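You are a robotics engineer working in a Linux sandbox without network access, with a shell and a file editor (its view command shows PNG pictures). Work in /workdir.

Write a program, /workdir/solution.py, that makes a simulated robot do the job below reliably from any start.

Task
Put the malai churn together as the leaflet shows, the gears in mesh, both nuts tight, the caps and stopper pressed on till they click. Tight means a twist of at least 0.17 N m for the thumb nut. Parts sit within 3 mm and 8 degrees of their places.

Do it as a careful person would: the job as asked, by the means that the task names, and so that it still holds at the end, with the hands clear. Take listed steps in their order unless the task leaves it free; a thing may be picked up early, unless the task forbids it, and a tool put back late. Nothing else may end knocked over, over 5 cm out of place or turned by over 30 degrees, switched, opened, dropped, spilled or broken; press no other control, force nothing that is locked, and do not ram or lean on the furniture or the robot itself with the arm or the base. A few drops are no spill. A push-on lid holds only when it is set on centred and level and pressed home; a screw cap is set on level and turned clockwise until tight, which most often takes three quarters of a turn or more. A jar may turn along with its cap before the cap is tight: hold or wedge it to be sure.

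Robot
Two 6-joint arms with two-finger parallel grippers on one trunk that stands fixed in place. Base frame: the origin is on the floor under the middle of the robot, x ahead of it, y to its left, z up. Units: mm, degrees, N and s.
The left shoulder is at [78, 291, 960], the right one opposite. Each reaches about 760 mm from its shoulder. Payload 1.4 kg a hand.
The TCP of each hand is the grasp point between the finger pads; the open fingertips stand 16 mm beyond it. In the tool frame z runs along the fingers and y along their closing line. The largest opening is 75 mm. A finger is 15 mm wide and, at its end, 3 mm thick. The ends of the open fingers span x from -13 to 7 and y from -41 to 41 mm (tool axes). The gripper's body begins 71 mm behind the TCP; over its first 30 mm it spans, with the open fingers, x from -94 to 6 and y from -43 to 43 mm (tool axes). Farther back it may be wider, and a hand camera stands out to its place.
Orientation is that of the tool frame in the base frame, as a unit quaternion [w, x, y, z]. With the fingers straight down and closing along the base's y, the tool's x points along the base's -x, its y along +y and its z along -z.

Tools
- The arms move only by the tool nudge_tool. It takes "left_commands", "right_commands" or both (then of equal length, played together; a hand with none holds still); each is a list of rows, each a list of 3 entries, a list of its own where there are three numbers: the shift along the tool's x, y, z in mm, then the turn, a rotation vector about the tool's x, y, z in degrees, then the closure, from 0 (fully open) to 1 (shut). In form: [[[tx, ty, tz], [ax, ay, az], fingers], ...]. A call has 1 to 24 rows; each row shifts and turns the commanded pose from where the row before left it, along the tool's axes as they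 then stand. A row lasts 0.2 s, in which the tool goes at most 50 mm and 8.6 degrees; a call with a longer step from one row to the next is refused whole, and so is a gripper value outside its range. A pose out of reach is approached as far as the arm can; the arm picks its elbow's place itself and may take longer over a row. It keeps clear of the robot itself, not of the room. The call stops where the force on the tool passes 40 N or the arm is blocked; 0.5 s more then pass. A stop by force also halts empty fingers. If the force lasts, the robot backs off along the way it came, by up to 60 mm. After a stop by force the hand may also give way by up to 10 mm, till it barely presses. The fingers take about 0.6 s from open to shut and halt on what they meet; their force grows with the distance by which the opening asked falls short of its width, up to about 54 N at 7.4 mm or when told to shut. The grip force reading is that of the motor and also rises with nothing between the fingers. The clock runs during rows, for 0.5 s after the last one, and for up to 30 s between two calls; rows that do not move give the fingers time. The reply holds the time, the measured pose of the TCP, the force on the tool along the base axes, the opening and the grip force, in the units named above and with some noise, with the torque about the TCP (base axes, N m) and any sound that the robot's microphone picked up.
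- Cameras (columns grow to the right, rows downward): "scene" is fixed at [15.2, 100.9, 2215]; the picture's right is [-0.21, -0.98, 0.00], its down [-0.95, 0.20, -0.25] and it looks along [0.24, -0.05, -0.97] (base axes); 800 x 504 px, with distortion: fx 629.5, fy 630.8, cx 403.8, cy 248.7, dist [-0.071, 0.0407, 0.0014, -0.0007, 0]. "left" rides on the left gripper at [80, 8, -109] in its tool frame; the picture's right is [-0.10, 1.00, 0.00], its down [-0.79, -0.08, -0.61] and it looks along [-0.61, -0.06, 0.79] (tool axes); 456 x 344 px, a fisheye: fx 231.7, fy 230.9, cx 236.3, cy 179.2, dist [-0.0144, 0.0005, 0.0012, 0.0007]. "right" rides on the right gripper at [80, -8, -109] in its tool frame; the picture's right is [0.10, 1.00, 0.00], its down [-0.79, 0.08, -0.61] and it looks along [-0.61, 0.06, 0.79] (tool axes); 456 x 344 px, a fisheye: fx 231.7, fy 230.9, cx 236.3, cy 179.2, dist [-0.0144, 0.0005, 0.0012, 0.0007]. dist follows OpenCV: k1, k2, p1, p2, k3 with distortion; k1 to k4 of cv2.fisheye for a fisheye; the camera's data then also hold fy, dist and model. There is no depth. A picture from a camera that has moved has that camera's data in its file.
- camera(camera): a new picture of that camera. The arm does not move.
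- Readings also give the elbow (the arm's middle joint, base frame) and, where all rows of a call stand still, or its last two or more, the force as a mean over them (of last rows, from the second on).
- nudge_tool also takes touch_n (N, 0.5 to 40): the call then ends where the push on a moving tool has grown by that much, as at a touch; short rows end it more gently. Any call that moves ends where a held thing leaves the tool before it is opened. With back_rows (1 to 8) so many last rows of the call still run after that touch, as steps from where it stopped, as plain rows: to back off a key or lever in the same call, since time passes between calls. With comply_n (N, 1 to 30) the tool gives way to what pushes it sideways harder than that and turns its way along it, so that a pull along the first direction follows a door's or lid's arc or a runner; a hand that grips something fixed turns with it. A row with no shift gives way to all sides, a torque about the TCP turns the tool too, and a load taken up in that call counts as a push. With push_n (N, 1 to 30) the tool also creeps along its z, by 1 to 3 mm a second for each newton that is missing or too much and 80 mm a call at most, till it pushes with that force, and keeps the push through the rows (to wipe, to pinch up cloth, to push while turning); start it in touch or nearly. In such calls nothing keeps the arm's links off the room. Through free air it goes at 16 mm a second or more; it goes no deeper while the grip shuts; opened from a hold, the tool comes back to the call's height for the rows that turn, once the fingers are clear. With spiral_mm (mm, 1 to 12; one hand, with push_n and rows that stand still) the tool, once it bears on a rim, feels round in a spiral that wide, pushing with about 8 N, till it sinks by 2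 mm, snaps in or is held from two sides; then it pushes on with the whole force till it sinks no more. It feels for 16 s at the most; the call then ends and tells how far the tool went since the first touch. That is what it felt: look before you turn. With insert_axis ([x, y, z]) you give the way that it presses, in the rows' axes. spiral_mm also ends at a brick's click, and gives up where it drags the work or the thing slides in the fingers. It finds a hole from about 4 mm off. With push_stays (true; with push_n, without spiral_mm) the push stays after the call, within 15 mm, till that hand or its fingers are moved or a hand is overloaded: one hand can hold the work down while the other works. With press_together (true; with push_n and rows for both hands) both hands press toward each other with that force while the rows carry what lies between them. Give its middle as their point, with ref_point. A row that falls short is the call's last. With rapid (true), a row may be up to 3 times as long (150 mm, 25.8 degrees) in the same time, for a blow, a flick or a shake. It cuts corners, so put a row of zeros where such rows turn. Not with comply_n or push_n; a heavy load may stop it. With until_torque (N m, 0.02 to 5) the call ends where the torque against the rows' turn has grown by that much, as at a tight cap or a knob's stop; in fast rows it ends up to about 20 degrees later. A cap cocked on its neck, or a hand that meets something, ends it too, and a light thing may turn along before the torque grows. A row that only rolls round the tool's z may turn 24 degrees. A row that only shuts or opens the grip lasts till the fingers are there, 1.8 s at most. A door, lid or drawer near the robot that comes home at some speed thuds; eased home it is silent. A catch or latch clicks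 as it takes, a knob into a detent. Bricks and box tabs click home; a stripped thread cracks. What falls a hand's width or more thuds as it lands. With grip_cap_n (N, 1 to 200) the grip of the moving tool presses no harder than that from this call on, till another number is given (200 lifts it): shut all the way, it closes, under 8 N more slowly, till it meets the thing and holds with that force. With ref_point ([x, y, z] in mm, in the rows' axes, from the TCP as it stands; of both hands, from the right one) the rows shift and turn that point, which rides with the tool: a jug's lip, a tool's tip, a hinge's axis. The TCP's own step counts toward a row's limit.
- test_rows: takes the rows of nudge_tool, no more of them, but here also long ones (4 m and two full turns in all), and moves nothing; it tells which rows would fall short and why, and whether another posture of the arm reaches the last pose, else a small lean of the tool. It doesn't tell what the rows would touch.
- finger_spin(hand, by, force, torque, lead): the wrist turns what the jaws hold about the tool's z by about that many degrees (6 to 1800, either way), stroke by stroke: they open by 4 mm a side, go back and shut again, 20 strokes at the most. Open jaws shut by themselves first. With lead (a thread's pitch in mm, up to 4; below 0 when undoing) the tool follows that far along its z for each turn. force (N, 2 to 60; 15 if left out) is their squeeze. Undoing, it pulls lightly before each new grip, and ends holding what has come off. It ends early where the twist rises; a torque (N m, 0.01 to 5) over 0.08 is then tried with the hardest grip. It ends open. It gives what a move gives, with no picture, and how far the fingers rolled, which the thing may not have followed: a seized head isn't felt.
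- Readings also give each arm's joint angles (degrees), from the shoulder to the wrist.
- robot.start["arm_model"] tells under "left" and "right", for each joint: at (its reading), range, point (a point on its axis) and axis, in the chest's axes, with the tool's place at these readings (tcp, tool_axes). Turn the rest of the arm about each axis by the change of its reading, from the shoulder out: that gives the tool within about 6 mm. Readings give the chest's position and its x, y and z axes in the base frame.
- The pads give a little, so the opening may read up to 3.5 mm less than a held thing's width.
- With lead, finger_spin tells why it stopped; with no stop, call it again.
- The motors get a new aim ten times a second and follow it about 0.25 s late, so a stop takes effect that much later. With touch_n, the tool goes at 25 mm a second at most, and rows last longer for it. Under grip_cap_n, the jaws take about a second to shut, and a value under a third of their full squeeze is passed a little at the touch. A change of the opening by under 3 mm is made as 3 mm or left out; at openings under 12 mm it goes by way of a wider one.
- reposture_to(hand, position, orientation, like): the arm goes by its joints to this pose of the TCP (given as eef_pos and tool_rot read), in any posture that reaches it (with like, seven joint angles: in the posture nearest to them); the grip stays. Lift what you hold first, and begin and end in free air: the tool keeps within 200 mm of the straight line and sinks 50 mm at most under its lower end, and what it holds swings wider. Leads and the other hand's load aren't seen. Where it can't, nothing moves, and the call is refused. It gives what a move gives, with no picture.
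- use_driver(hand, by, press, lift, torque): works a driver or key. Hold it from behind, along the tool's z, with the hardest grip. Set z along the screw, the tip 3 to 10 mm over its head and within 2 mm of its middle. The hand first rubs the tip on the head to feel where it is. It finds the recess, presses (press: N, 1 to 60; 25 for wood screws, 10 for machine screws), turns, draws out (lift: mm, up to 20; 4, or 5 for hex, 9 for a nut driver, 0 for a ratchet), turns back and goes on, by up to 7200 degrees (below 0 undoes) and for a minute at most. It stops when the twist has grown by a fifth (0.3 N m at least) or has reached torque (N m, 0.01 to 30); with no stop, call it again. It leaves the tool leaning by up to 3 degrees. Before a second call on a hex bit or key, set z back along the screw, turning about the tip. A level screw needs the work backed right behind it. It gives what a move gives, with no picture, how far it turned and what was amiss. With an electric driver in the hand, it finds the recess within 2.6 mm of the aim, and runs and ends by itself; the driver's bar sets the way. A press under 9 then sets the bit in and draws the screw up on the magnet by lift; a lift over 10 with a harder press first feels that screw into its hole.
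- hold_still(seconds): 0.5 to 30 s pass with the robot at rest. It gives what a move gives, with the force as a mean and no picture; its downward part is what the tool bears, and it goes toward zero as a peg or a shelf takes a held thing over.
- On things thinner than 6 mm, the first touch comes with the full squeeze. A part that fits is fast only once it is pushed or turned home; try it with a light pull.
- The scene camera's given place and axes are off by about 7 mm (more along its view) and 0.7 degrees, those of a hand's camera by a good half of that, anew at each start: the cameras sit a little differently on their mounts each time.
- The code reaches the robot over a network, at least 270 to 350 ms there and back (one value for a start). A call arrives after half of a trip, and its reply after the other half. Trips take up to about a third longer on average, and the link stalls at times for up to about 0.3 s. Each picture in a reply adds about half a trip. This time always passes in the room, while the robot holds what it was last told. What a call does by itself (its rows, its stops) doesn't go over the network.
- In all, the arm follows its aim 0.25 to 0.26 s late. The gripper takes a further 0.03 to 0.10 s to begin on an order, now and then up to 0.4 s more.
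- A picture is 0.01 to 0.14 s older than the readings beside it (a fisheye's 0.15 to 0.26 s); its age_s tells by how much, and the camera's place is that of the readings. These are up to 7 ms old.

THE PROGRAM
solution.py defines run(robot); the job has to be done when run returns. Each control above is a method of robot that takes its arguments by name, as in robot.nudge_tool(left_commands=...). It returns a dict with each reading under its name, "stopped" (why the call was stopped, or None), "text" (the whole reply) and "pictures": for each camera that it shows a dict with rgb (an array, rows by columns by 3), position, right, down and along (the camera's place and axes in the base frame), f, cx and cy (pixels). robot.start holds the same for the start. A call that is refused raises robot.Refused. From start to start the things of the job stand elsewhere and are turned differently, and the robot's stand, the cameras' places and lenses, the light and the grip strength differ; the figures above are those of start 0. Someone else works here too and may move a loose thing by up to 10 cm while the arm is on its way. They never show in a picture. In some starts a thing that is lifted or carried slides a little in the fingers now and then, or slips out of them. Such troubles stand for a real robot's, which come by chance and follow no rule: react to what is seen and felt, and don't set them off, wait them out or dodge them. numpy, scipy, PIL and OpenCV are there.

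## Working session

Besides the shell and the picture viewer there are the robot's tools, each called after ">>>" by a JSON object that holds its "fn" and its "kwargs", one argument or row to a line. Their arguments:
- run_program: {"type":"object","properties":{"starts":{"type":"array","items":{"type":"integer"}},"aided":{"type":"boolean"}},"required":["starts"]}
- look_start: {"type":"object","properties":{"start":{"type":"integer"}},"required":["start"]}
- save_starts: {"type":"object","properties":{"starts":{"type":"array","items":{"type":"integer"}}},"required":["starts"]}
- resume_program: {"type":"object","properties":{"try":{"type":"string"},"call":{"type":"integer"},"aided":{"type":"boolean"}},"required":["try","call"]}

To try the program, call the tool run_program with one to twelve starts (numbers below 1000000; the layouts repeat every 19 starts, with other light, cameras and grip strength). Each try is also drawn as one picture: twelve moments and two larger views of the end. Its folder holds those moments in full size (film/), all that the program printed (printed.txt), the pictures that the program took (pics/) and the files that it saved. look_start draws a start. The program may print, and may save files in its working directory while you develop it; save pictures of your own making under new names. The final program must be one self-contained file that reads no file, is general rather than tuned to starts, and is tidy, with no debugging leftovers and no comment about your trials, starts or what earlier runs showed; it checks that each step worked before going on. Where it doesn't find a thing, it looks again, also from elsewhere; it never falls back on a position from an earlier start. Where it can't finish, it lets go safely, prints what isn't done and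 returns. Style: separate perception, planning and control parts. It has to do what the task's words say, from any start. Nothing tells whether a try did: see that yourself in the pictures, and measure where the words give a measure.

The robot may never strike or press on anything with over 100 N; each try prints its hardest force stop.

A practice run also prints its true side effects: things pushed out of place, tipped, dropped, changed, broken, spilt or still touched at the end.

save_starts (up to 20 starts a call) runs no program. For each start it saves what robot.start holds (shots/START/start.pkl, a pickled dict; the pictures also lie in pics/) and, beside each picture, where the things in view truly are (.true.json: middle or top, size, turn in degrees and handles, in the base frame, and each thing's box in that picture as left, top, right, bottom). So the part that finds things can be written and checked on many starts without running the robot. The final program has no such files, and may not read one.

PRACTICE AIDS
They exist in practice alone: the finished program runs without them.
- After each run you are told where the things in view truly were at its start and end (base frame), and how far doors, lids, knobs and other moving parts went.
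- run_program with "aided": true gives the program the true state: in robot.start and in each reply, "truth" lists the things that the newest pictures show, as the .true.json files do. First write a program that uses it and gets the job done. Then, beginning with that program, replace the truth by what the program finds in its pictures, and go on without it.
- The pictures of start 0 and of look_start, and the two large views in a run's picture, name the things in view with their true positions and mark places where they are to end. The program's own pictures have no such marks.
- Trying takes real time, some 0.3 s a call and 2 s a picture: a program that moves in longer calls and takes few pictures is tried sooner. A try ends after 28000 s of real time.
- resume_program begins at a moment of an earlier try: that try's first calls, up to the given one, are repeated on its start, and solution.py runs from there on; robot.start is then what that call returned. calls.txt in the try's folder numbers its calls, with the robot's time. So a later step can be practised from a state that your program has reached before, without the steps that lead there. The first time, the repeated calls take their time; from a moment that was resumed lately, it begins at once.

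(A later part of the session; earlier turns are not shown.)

```bash
cd /workdir; awk '/===== bush/,/===== stopper/' runs/022_start5/log.txt | tail -42 | grep -v "trim\|\] *\(pot\|lid\|spindle\) " | cut -c1-190; echo; awk '/===== bush/,/===== stopper/' runs/022_start2/log.txt | grep -v "trim\|\] *\(pot\|lid\|spindle\) " | tail -22| cut -c1-190; echo;  awk '/===== stopper/,/===== nut/' runs/022_start2/log.txt | tail -60 | grep -v "trim\|\] *\(pot\|lid\|spindle\) " | cut -c1-190
```

```text
[928 86s]  hover gap 5.4 miss [ 3.1  -1.68] turn [-0.71 -0.73  0.2 ]
[936 86s]  held 0.26 0.17 [0.12 0.06 0.01 0.01 0.25 0.  ] off grip [1.04 0.13 0.2  0.19 4.24 0.01] TRUE [322.0, -8.0, 842.0] yaw -146 tilt 4 err [-0.5  0.2  1.4]
[936 86s]  hover gap 5.5 miss [-2.55  3.12] turn [0.83 0.83 0.45]
[944 86s]  held 0.30 0.35 [ 0.13  0.02 -0.05 -0.    0.25  0.  ] off grip [1.17 0.15 0.15 0.19 4.49 0.01] TRUE [318.0, -3.0, 843.0] yaw -146 tilt 3 err [-0.7  0.   0.9]
[944 86s]  hover gap 6.0 miss [ 2.25 -1.78] turn [-0.58 -0.77  0.29]
[945 86s]  dip to -1.6 of 3.7 [-4.2 -4.2  4.1]
[946 86s]  dip to -1.7 of 3.7 [-3.9 -5.1  5. ]
[947 86s]  dip to -1.6 of 3.7 [-4.6 -6.   5.9]
[948 86s]  dip to -1.7 of 3.7 [-5.5 -5.7  6.3]
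[950 86s]  wiggled to -1.6 of 3.7 [-2.8 -2.8  7.9]
[951 86s]  wiggled to 5.0 of 3.7 [-1.1 -0.5  4.1]
[951 86s]  DOWN [-0.98 -1.73  1.21 -2.01  1.71 -3.49] [-1.1 -0.5  4.1]
[952 86s]    press 8 [-0.5 -0.8 12.1] [317.07  -8.07 850.45] 2.0 22.4
[953 86s]  PRESSED 0.9 [-0.2  0.3 -0.1]
[954 86s]    press 14 [-0.4 -0.2 19. ] [315.95  -7.94 850.86] 1.9 22.4
[955 86s]  PRESSED 0.9 [-1.  -1.3 -0.2]
[960 87s] PLACED bush high 0.4 borne 0.69 TRUE [318.0, -7.0, 832.0] yaw -151 tilt 0 err [ 0.1  0.3 -0.8]
[960 87s] ===== stopper ck_960 rss 371

[975 65s]  held 0.37 0.38 [-0.01 -0.01 -0.06  0.03 -0.08 -0.  ] off grip [ 1.47  0.03 -3.58  1.19  1.66 -0.14] TRUE [332.0, -3.0, 874.0] yaw -11 tilt 4 err [-1.2 -0.8  2.8]
[975 66s]  hover gap 3.6 miss [0.04 0.36] turn [-0.41  0.8   0.3 ]
[976 66s]  dip to 7.0 of 5.0 [-2.1 -2.4  0.7]
[979 66s]  held 0.16 0.10 [ 0.07  0.13 -0.01  0.06  0.09  0.  ] off grip [ 1.54  0.16 -3.59  1.25  1.75 -0.14] TRUE [329.0, -5.0, 838.0] yaw -11 tilt 3 err [-1.8 -1.1  3.3]
[979 66s]  hover gap 3.1 miss [3.13 1.36] turn [ 0.48 -0.92 -0.01]
[987 66s]  held 0.24 0.13 [0.25 0.15 0.08 0.07 0.26 0.  ] off grip [ 1.79  0.31 -3.51  1.31  2.01 -0.13] TRUE [332.0, -4.0, 838.0] yaw -11 tilt 3 err [-2.4 -1.1  3. ]
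[987 66s]  hover gap 3.0 miss [0.84 0.63] turn [ 0.58 -0.54  0.01]
[991 66s]  held 0.23 0.30 [0.16 0.14 0.06 0.05 0.1  0.  ] off grip [ 1.95  0.45 -3.45  1.37  2.11 -0.14] TRUE [332.0, -4.0, 838.0] yaw -11 tilt 3 err [-2.  -0.5  3.3]
[991 66s]  hover gap 3.0 miss [0.5  0.26] turn [ 0.65 -0.54  0.11]
[995 66s]  SLID [  1.56   1.29 -10.43  -3.39   4.11   0.16]
[995 66s]  held 0.27 0.41 [-1.72 -0.11 10.5  -0.01  5.4  -0.06] off grip [ 0.24  0.34  7.05  1.35  7.51 -0.26] TRUE [333.0, -4.0, 838.0] yaw -11 tilt 3 err [-0.5  1.5 -7.2]
[995 66s]  hover gap -7.3 miss [-3.9  -3.92] turn [ 4.14 -4.55 -0.09]
[1003 66s]  held 0.16 0.12 [-0.83  0.01 -0.15 -0.03  0.25  0.01] off grip [-0.6   0.35  6.9   1.32  7.76 -0.26] TRUE [328.0, -10.0, 840.0] yaw -11 tilt 1 err [-0.9  1.5 -7.8]
[1003 67s]  hover gap -5.5 miss [0.83 2.63] turn [ 5.85 -6.06 -0.22]
[1004 67s]  dip to 5.8 of 3.7 [-2.3 -4.1  0.9]
[1004 67s]  DOWN [-1.96 -3.87  0.41 -5.72  6.1   0.22] [-2.3 -4.1  0.9]
[1005 67s]    press 8 [-1.5 -1.2 12. ] [327.63  -8.18 855.22] 0.7 22.4
[1006 67s]  PRESSED -0.8 [1.3 0.9 0.4]
[1007 67s]    press 14 [-1.8 -3.  18.5] [327.05  -9.16 855.4 ] 0.7 22.4
[1008 67s]  PRESSED -1.0 [-1.7 -1.4 -0.6]
[1013 67s] PLACED bush high 3.6 borne 0.52 TRUE [330.0, -7.0, 838.0] yaw -11 tilt 3 err [-1.2  1.  -6.9]
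[1013 67s] ===== stopper ck_1013 rss 308

[1247 82s]  held 0.17 0.00 [ 0.    0.1  -0.    0.   -0.01 -0.  ] off grip [ 3.45  0.1  11.83  0.24  8.99  0.07] TRUE [309.0, -34.0, 844.0] yaw -170 tilt 1 err [ -1.4  -1.6 -10.6]
[1247 82s]  hover gap -5.1 miss [ 0.86 -0.69] turn [ 7.13 -4.77  0.44]
[1251 82s]  held 0.16 0.00 [-0.04  0.03 -0.01 -0.    0.02 -0.  ] off grip [ 3.41  0.13 11.83  0.24  9.01  0.07] TRUE [310.0, -35.0, 845.0] yaw -170 tilt 1 err [ -1.6  -0.9 -11.3]
[1251 82s]  hover gap -5.0 miss [-0.62  0.3 ] turn [ 7.36 -4.2   0.4 ]
[1256 82s]  held 0.15 0.20 [ 0.02  0.03  0.01 -0.01  0.01  0.  ] off grip [ 3.42  0.16 11.84  0.22  9.02  0.07] TRUE [310.0, -35.0, 845.0] yaw -170 tilt 1 err [ -2.2  -0.8 -11. ]
[1256 82s]  hover gap -4.7 miss [-0.02  0.61] turn [ 7.35 -4.38  0.37]
[1264 82s]  held 0.18 0.00 [-0.31  0.05 -0.   -0.07 -0.36  0.01] off grip [ 3.11  0.21 11.84  0.16  8.66  0.08] TRUE [309.0, -34.0, 845.0] yaw -170 tilt 1 err [ -2.    0.5 -10.6]
[1264 82s]  hover gap -4.3 miss [ 0.56 -1.01] turn [ 6.64 -4.43  0.33]
[1265 82s]  dip to 6.7 of 3.5 [-3.9 -4.5 -0.4]
[1265 82s]  DOWN [-1.76 -1.37 -0.75 -6.88  4.78 -0.49] [-3.9 -4.5 -0.4]
[1266 82s]    press 8 [-1.4 -2.6  8.9] [309.87 -30.8  857.05] 0.9 24.5
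[1267 82s]  PRESSED -4.6 [-1.1 -0.4 -0.4]
[1268 82s]    press 14 [ 1.7  0.  19.8] [309.29 -31.6  857.54] 0.7 24.5
[1269 82s]  PRESSED -4.6 [0.  0.1 0. ]
[1270 82s]    press 20 [ 1.5  1.3 27. ] [308.88 -32.72 857.78] 0.5 24.5
[1271 82s]  PRESSED -4.6 [-1.  -1.2 -0.1]
[1272 82s]    press 26 [-0.8 -2.1 30.4] [307.4  -33.44 856.93] 0.0 24.8
[1273 82s]  PRESSED -5.1 [-0.5 -0.3  1.5]
[1278 82s] PLACED stopper high 3.5 borne 0.38 TRUE [310.0, -34.0, 838.0] yaw -172 tilt 31 err [-0.8 -1.  -5.5]
[1287 83s]    press 16 [-0.6 -0.9 19.9] [315.23 -27.11 865.38] 4.4 0.0
[1289 83s]    press 24 [-1.4 -1.7 28.4] [315.79 -26.44 864.68] 4.6 0.0
[1291 83s]    press 30 [ 0.8 -0.4 33.9] [314.11 -28.14 861.11] 3.8 0.0
[1293 83s] PUSHED False TRUE [310.0, -34.0, 838.0] yaw -170 tilt 24 err [-0.8 -1.  -5.5]
[1293 83s] ===== nut ck_1293 rss 348
```

```bash
cd /workdir; awk '/===== lid/,/===== ring/' runs/022_start2/log.txt | grep -v "trim\|\] *\(pot\|lid\|spindle\) " | head -42| cut -c1-200; echo;  awk '/===== lid/,/===== ring/' runs/022_start1/log.txt | grep -v "trim\|\] *\(pot\|lid\|spindle\) " | head -50| cut -c1-200
```

```text
[388 36s] ===== lid ck_388 rss 286
[388 37s] RESTAGE lid tilt 8 -> 0 score 18.5 [405. 375. 750.] cost 0.0 graze 0.0
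[393 37s] confirm lid borne 0.71 alike 0.92 [ 1.51  1.18 -0.33 -0.12  0.59  0.06] TRUE [513.0, 422.0, 767.0] yaw 58 tilt 8 err [2.2 1.2 1.1]
[395 37s]  at [-4.62  0.96 -4.77 -0.33  1.05  0.08] lean 9 left [-19.  67.  49.  70.  92.  -5.]
[399 37s]  closed [-0.35  0.9  -5.3  -0.59 -0.05  0.22] 16.7 9.8
[401 37s] TROUBLE the lid is not where it was ck_401 rss 286
[413 40s] examine lid [509.59 420.82] 0.74 ('lid', 'tilt 8', False, 'TRUE [513.0, 422.0, 767.0] yaw 59 tilt 8 err [ 0.2 -0.2  0.8]') [207, 206, 209]
[413 41s] RESTAGE lid tilt 8 -> 0 score 18.4 [405. 375. 750.] cost 0.0 graze 0.0
[416 41s] confirm lid borne 0.66 alike 0.92 [ 2.22  0.69  0.02 -0.13  0.41 -0.17] TRUE [513.0, 422.0, 767.0] yaw 59 tilt 8 err [2.5 0.5 0.8]
[418 41s]  at [-3.98 -0.18 -4.14 -0.12  1.13  0.16] lean 9 left [-19.  67.  49.  70.  92.  -4.]
[420 41s]  closed [-0.14  0.21 -4.71 -0.2   0.11  0.21] 16.7 9.8
[422 41s] TROUBLE the lid is not where it was ck_422 rss 304
[434 44s] examine lid [509.45 421.57] 0.75 ('lid', 'tilt 8', False, 'TRUE [513.0, 422.0, 767.0] yaw 59 tilt 8 err [ 0.1 -0.1  0.8]') [207, 207, 209]
[434 45s] RESTAGE lid tilt 8 -> 0 score 18.5 [405. 375. 750.] cost 0.0 graze 0.0
[437 45s] confirm lid borne 0.66 alike 0.93 [ 1.87  1.14 -0.08 -0.14  0.58 -0.05] TRUE [513.0, 422.0, 767.0] yaw 59 tilt 8 err [2.2 1.1 0.6]
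[439 45s]  at [ 4.42  2.82  3.18  0.38 -1.07 -0.02] lean 9 left [-19.  66.  48.  70.  92.  -4.]
[442 45s]  closed [-0.64  0.25 -2.14 -0.42  0.53  0.03] 8.8 9.8
[444 45s]  held 0.69 0.71 [-0.1   0.28 -0.09  0.14 -0.5  -0.45] off grip [-0.29  0.4  -2.21 -0.18 -1.09 -0.42] TRUE [516.0, 423.0, 808.0] yaw 59 tilt 7 err [3.1 0.4 1.7]
[446 45s]  held 0.70 0.71 [-0.05 -0.03  0.08  0.06  0.14  0.01] off grip [-0.35  0.37 -2.14 -0.12 -0.96 -0.42] TRUE [406.0, 376.0, 798.0] yaw 60 tilt 0 err [-0.4  0.1 -0. ]
[448 45s]  put high -0.2 [-0.4   0.63 -0.16 -0.06  0.24  0.08] lean 1 [1.1 1.6 5.7]
[458 46s] examine lid [404.42 375.68] 0.74 ('lid', 'tilt 0', True, 'TRUE [405.0, 376.0, 769.0] yaw 60 tilt 0 err [-0.6  0.3  0.4]') [207, 207, 209]
[458 47s] MOUNT left score 18.6 lean 0
[461 47s] confirm lid borne 0.75 alike 0.95 [ 0.08  0.06 -0.12 -0.19  0.22 -0.17] TRUE [405.0, 376.0, 769.0] yaw 60 tilt 0 err [-0.5  0.4  0.3]
[463 47s]  at [ 1.49  0.76  1.55  0.11 -0.21  0.19] lean 0 left [-19.  31. 112.  33.  90.  -2.]
[464 47s]  closed [ 1.49  0.66  1.55  0.11 -0.21  0.18] 9.2 9.8
[466 47s]  held 0.68 0.70 [ 0.55 -0.39  0.15 -0.    0.01  0.77] off grip [ 2.41 -0.51  1.8   0.05  0.24  0.96] TRUE [404.0, 376.0, 800.0] yaw 59 tilt 0 err [-0.2  1.   1.5]
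[468 47s]  held 0.64 0.66 [-0.03 -0.07  0.14  0.09  0.04  0.08] off grip [ 2.38 -0.58  1.94  0.14  0.28  1.04] TRUE [333.0, -4.0, 911.0] yaw -34 tilt 1 err [-1.1 -2.3  0.5]
[471 47s]  held 0.65 0.66 [-0.05  0.04  0.02 -0.09 -0.09 -0.04] off grip [ 2.33 -0.55  1.96  0.05  0.18  1.01] TRUE [331.0, -5.0, 888.0] yaw -35 tilt 1 err [-0.3 -1.7  1.3]
[471 47s]  hover gap 4.8 miss [ 1.   -1.64] turn [ 0.22  0.75 -0.26]
[474 47s]  held 0.65 0.66 [-0.01  0.04 -0.   -0.08 -0.04 -0.04] off grip [ 2.33 -0.51  1.96 -0.03  0.15  0.97] TRUE [332.0, -7.0, 888.0] yaw -35 tilt 1 err [-0.4 -1.5  1.1]
[474 48s]  hover gap 4.4 miss [-0.46  1.08] turn [ 0.71  0.77 -0.15]
[479 48s]  held 0.65 0.66 [ 0.01 -0.03  0.02  0.04  0.04  0.02] off grip [ 2.34 -0.54  1.98  0.01  0.19  0.99] TRUE [331.0, -6.0, 888.0] yaw -35 tilt 1 err [-0.  -1.5  0.8]
[479 48s]  hover gap 4.6 miss [0.28 0.6 ] turn [0.58 0.55 0.03]
[487 48s]  held 0.65 0.67 [-0.03  0.05 -0.02 -0.06 -0.07 -0.04] off grip [ 2.31 -0.49  1.96 -0.05  0.11  0.95] TRUE [331.0, -5.0, 885.0] yaw -35 tilt 1 err [ 0.8 -1.8  1.1]
[487 48s]  hover gap 1.4 miss [-1.16  0.46] turn [0.27 1.   0.04]
[492 48s]  held 0.66 0.67 [ 0.01  0.01  0.02 -0.01  0.01 -0.01] off grip [ 2.32 -0.47  1.98 -0.06  0.13  0.94] TRUE [331.0, -4.0, 885.0] yaw -35 tilt 1 err [-0.  -2.3  1.5]
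[492 48s]  hover gap 1.3 miss [-0.38 -0.27] turn [-0.04  0.68  0.09]
[493 48s]  dip to -0.2 of 5.0 [-4.4  4.5  1.7]
[494 48s]  dip to -0.2 of 5.0 [-1.1  0.5  4.2]
[495 48s]  dip to 0.2 of 5.0 [-3.8  6.   4. ]
[496 48s]  dip to 0.7 of 5.0 [-4.8  5.9  4.5]
[498 48s]  wiggled to 1.1 of 5.0 [-3.6  6.2  4.5]

[367 35s] ===== lid ck_367 rss 286
[367 36s] RESTAGE lid tilt 8 -> 0 score 16.9 [450. 300. 750.] cost 0.0 graze 0.0
[370 36s] confirm lid borne 0.52 alike 0.94 [ 0.67 -0.15  0.54  0.   -0.13  0.19] TRUE [574.0, 319.0, 767.0] yaw -79 tilt 8 err [ 1.  -0.4  0.7]
[372 36s]  at [-0.96  0.43  1.11  0.16  0.24 -0.11] lean 32 left [-1. 61. 64. 28. 97.  4.]
[379 36s]  closed [ 0.15  0.34  1.17 -0.22 -0.13 -0.13] 9.0 9.8
[381 36s]  held 0.71 0.71 [-0.58 -0.07 -0.14  0.11 -0.09 -0.19] off grip [ 0.24 -0.11  0.78 -0.27 -0.02 -0.15] TRUE [572.0, 319.0, 800.0] yaw -79 tilt 8 err [1.7 0.1 0.5]
[383 36s]  held 0.74 0.74 [ 0.01 -0.04  0.02  0.1   0.   -0.08] off grip [ 0.25 -0.15  0.79 -0.17 -0.02 -0.23] TRUE [451.0, 300.0, 798.0] yaw -80 tilt 0 err [-0.3  0.4  0.9]
[385 36s]  put high 0.4 [-0.84  0.79  0.39  0.14  0.17 -0.1 ] lean 40 [-1.1  2.   5.7]
[395 37s] examine lid [449.81 300.83] 0.68 ('lid', 'tilt 0', True, 'TRUE [449.0, 301.0, 769.0] yaw -80 tilt 0 err [ 1.4 -0.5  0.2]') [208, 208, 207]
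[395 38s] MOUNT left score 16.1 lean 13
[398 38s] confirm lid borne 0.71 alike 0.96 [-0.41 -0.37  0.11  0.36  0.06  0.18] TRUE [449.0, 301.0, 769.0] yaw -80 tilt 0 err [ 1.1 -1.   0.3]
[400 38s]  at [ 0.37  0.8   1.61 -0.09  0.09 -0.05] lean 13 left [ -1.  47.  83.  41.  85. -24.]
[401 38s]  closed [ 0.46  0.59  1.68 -0.17  0.13 -0.14] 9.0 9.8
[403 38s]  held 0.76 0.76 [ 0.07 -0.08  0.52  0.06 -0.   -0.1 ] off grip [ 0.47 -0.07  2.15 -0.06 -0.05 -0.12] TRUE [447.0, 301.0, 804.0] yaw -80 tilt 0 err [ 1.7 -0.4 -0.7]
[405 38s]  held 0.67 0.68 [-0.01 -0.    0.09  0.05  0.04  0.04] off grip [ 0.46 -0.08  2.25 -0.01 -0.01 -0.08] TRUE [297.0, -12.0, 913.0] yaw -71 tilt 1 err [ 0.4 -0.6  0.4]
[408 38s]  held 0.70 0.70 [-0.    0.    0.02 -0.03 -0.02 -0.  ] off grip [ 0.46 -0.07  2.27 -0.04 -0.02 -0.08] TRUE [298.0, -11.0, 889.0] yaw -70 tilt 0 err [ 0.5 -1.4  0.2]
[408 38s]  hover gap 4.3 miss [ 2.37 -2.86] turn [-0.34 -0.01  0.31]
[410 38s]  held 0.69 0.70 [ 0.01  0.    0.01 -0.   -0.01  0.01] off grip [ 0.46 -0.07  2.28 -0.05 -0.04 -0.08] TRUE [300.0, -14.0, 889.0] yaw -70 tilt 0 err [ 0.9 -1.2  0.3]
[410 39s]  hover gap 5.2 miss [-0.26  0.67] turn [0.58 0.44 0.51]
[414 39s]  held 0.70 0.71 [ 0.01  0.02  0.02  0.02 -0.02  0.02] off grip [ 0.47 -0.05  2.29 -0.03 -0.05 -0.06] TRUE [300.0, -13.0, 888.0] yaw -69 tilt 0 err [ 0.5 -1.5  1.2]
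[414 39s]  hover gap 4.8 miss [-0.4   0.77] turn [-0.13  0.36 -0.15]
[417 39s]  held 0.69 0.70 [-0.01 -0.    0.   -0.03  0.   -0.01] off grip [ 0.46 -0.06  2.3  -0.06 -0.05 -0.07] TRUE [299.0, -12.0, 888.0] yaw -70 tilt 0 err [ 1.  -1.7  1.1]
[417 39s]  hover gap 4.3 miss [ 1.93 -0.42] turn [-0.14  0.43  1.32]
[419 39s]  held 0.67 0.68 [ 0.01 -0.   -0.    0.02  0.   -0.  ] off grip [ 0.47 -0.06  2.3  -0.04 -0.05 -0.07] TRUE [301.0, -13.0, 888.0] yaw -68 tilt 1 err [ 0.4 -1.2  0.6]
[419 39s]  hover gap 3.8 miss [0.84 0.74] turn [-0.36  0.87  1.26]
[420 39s]  dip to 4.0 of 5.0 [-0.3  0.1  1. ]
[421 39s]  dip to 6.7 of 5.0 [-0.3  1.2  0.3]
[424 39s]  held 0.65 0.66 [-0.    0.02 -0.04  0.03  0.04  0.02] off grip [ 0.46 -0.04  2.26 -0.01 -0.   -0.05] TRUE [302.0, -11.0, 866.0] yaw -67 tilt 1 err [ 0.2 -2.   0.4]
[424 39s]  hover gap 4.4 miss [ 1.58 -2.94] turn [-0.49 -0.41 -1.78]
[429 39s]  held 0.65 0.66 [-0.01 -0.    0.01 -0.02 -0.05  0.01] off grip [ 0.46 -0.04  2.27 -0.03 -0.06 -0.04] TRUE [303.0, -14.0, 866.0] yaw -69 tilt 0 err [ 0.5 -1.4  0.7]
[429 39s]  hover gap 3.3 miss [-2.03 -1.74] turn [ 0.63  0.05 -1.92]
[434 39s]  held 0.67 0.67 [-0.02 -0.    0.06 -0.06 -0.01  0.01] off grip [ 0.44 -0.04  2.33 -0.09 -0.07 -0.04] TRUE [302.0, -15.0, 867.0] yaw -71 tilt 1 err [-0.2 -1.6  0.5]
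[434 39s]  hover gap 4.3 miss [-2.18 -1.  ] turn [ 1.15 -0.58 -2.21]
[437 39s]  held 0.68 0.68 [ 0.03 -0.01  0.    0.01 -0.05  0.02] off grip [ 0.47 -0.05  2.33 -0.08 -0.12 -0.02] TRUE [300.0, -16.0, 868.0] yaw -73 tilt 2 err [-0.4 -1.5  0.1]
[437 39s]  hover gap 4.7 miss [-0.72 -0.02] turn [ 1.97 -0.99 -0.53]
[439 40s]  held 0.67 0.67 [-0.    0.   -0.01  0.02  0.    0.01] off grip [ 0.47 -0.05  2.32 -0.05 -0.12 -0.02] TRUE [299.0, -16.0, 868.0] yaw -73 tilt 2 err [-0.1 -1.6  0.5]
[439 40s]  hover gap 5.1 miss [1.55 0.86] turn [ 1.94 -1.27  1.2 ]
[440 40s]  dip to -1.7 of 5.0 [-1.4 -0.4  3.7]
[441 40s]  dip to -0.1 of 5.0 [-2.6  3.9  4.5]
[442 40s]  dip to -0.2 of 5.0 [-4.   4.3  5.6]
[443 40s]  dip to -0.1 of 5.0 [-2.2  3.5  6.6]
[445 40s]  wiggled to 1.2 of 5.0 [-2.6  2.5  5.5]
[446 40s]  wiggled to 14.1 of 5.0 [-0.8  1.2  0.6]
[447 40s]  lower 4.1 1.5 [ 7.1 -4.5 -0.2]
[447 40s]  DOWN [ 3.02 -3.29  0.19 -1.12 -0.98 -1.22] [ 7.1 -4.5 -0.2]
[452 40s]  POT UNSEEN 0.21
[452 40s] PLACED lid high -4.0 borne 0.16 TRUE [298.0, -10.0, 844.0] yaw -83 tilt 0 err [ 1.  -6.4  0.6]
[452 40s] ===== ring ck_452 rss 286
```

```bash
cd /workdir; grep -h PLACED runs/02[0-2]_start*/log.txt runs/01[89]*/log.txt | sed 's/.*PLACED //; s/TRUE.*err//' | sort | awk '{printf "%s | ", $0; if (NR%3==0) print ""}' | sed 's/  */ /g'; sed -n 1,60p dev/t4.py
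```

```text
bush 0.48 [-0.13 -0.21 0.7 0.17 -0.05 0. ] [-0.8 -0.4 0.3] | bush high 0.4 borne 0.69 [ 0.1 0.3 -0.8] | bush high 3.6 borne 0.52 [-1.2 1. -6.9] | 
crank 0.51 [ 0.14 -0.09 0.34 0.18 -0.12 -0.28] [-0.6 -0.6 0.1] | gear 0.47 [ 0. 0.04 -0.71 -0.01 0.14 -0.13] [-0.8 -0.8 0.5] | lid 0.70 [ 0.03 -0.07 -0.44 -0.25 -0.17 0.05] [-0.4 -1.3 -0.2] | 
lid high -0.2 borne 0.61 [-0.4 -1.4 0.9] | lid high -4.0 borne 0.16 [ 1. -6.4 0.6] | lid high 0.0 borne 0.58 [ 1. -0.3 1. ] | 
nut 0.21 [ 0.63 0.11 1.7 0.12 -0.01 -0. ] [-2.7 -1.2 -2.2] | nut 0.23 [ 0.63 -0.36 2.04 0.08 -0.01 -0. ] [-1.3 0.9 -1.6] | nut 0.37 [ 0.15 -0.39 3.67 -0.01 0.13 0. ] [-0.3 1.8 1.8] | 
nut high 1.1 borne 0.38 [-0.9 1.5 0.5] | nut high 3.1 borne 0.38 [-2.4 -2.1 0.3] | paddle 0.57 [-0.14 0.36 -0.81 -0.19 0.1 -0.07] [-1. -0.5 -1.3] | 
paddle 0.63 [0.3 0.04 1.95 0.14 0.17 0.94] [-2.2 -0. 2.2] | paddle high -1.1 borne 0.67 [-0.1 -0.4 0.4] | paddle high -1.2 borne 0.72 [-0.7 -1.9 -0.3] | 
paddle high -1.6 borne 0.66 [ 0.2 -1.4 2. ] | paddle high 0.2 borne 0.18 [ -2.2 -17. -6.1] | paddle high 0.4 borne 0.57 [-0.5 0.6 -0.7] | 
paddle high 0.7 borne 0.59 [-1.4 -1.1 -0.2] | paddle high 1.4 borne 0.68 [-1.4 -1.2 0. ] | ring 0.60 [-0.02 0.06 -1.03 0.11 -0.14 0. ] [-0.4 0.6 -0.8] | 
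ring high -1.3 borne 0.49 [ 2.1 -0.2 -0.2] | ring high -1.3 borne 0.53 [0. 1.9 0.5] | spacer 0.53 [ 0.26 0.12 0.73 -0.16 0.06 0. ] [-1.4 -0.7 0.9] | 
spacer high -4.8 borne 0.46 [ 0.7 -2. 0.4] | spacer high -4.8 borne 0.61 [ 1.6 -2.4 -0.2] | spacer high -5.1 borne 0.69 [ 0.9 -2.9 0.8] | 
spacer high 3.4 borne 0.53 [-1.2 -0.5 -1. ] | spindle 0.51 [ 0.12 -0.07 0.56 -0.1 -0.11 -2.41] [-0.9 -0.6 0.3] | spindle 0.57 [ 0.11 -0.05 -0.11 0.05 -0.03 1.24] [-0.2 -0.8 -0.8] | 
spindle cap 0.45 [ 0.46 -0. 1.58 0.06 -0.04 0. ] [-2.3 0.3 2.3] | spindle high -0.2 borne 0.54 [-0.9 -1.1 0.5] | spindle high -1.3 borne 0.60 [-1.5 -1.4 0. ] | 
spindle high 0.4 borne 0.63 [-2.1 -0.4 -0.2] | spindle high 0.7 borne 0.62 [-0. -2.3 0.8] | stopper 0.54 [ 0.12 0.1 -1.33 -0.27 0.15 -0. ] [-0.2 0.2 -1.4] | 
stopper high -0.9 borne 0.60 [-0.4 0. -0.3] | stopper high 3.5 borne 0.38 [-0.8 -1. -5.5] | exec(open('/workdir/dev/off.py').read())
for n in map(int,sys.argv[1:]):
    W,arms=load_world(n); t00=time.time()
    pot=W.parts[0]; t0=time.time(); pl=plan_pot(W,arms,pot)
    print(n,'pot',pot.T[:2,3].round(),'awk %.0f'%awkwardness(pot.T,arms),pl and (pl[1].hand,pl[3][:2,3],'awk %.0f'%awkwardness(pl[3],arms),'lean %.0f'%lean(pl[2].T)),'%.1fs'%(time.time()-t0))
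    if pl: pot.T=pl[3]
    ch=Churn(pot)
    for place in LEAFLET_STEPS:
        parts=sorted([p for p in W.parts if p.name==place.name and p not in ch.parts],key=lambda p:tilt(p.T))
        if not parts: print('   missing',place.name); continue
        p=parts[0]; t0=time.time()
        for k in range(3):
            order=sorted(arms,key=lambda a:level_distance(p.middle,a.kin.foot))
            for arm in order:
                pm=plan_mount(W,arm,p,ch,place)
                if pm: break
            if pm: break
            takers=[a for a in order if any(placings(W,a,p,ch,place))]
            if not takers: print('   NO TAKER',p.name); break
            for graze,arm in itertools.product((0,1.5,3),order):
                pr=plan_restage(W,arm,p,takers[0],graze)
                if pr: pr=pr[0]; break
            print('   restage',p.name,arm.hand,'r %.0f'%level_distance(p.middle,arm.kin.foot),'tilt %.0f'%tilt(p.T),graze,pr and '-> %.0f score %.1f leans %.0f %.0f cost %.1f'%(tilt(pr[2]),pr[0],lean(p.T@pr[1].T),lean(pr[2]@pr[1].T),pr[1].cost),'%.1fs'%(time.time()-t0),flush=True)
            if not pr: break
            T=pr[2]; z=T[:3,2]; tl=tilt(T)
            p.T=pose(T[:3,3],swing(z,EZ if tl<50 else -EZ if tl>130 else unit(z*[1,1,0]))@T[:3,:3])
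            if tl>130: p.T=p.T@pose(EZ*2*KINDS[p.name].centre[2],rot(EX*180))
            W.set_down(p)
        if not pm: print('   NO MOUNT',p.name,p.middle)
        elif pm[0]<11: print('   mount',p.name,arm.hand,'%.1f'%pm[0],'lean %.0f'%lean(pm[1].T))
        p.T=ch.seat(place,pm[2] if pm else place.yaws[0]); ch.add(p,place)
        if p.name=='nut':
            st=[Planner(W,a,47,[p]).stroke(p.T[:3,3]+EZ*9) for a in arms]
            if len(st[1])<21: print('   strokes',[(len(x),x and int(lean(a.kin.fk(x[0])))) for x,a in zip(st,arms)])
    print('   total %.0fs'%(time.time()-t00))
```

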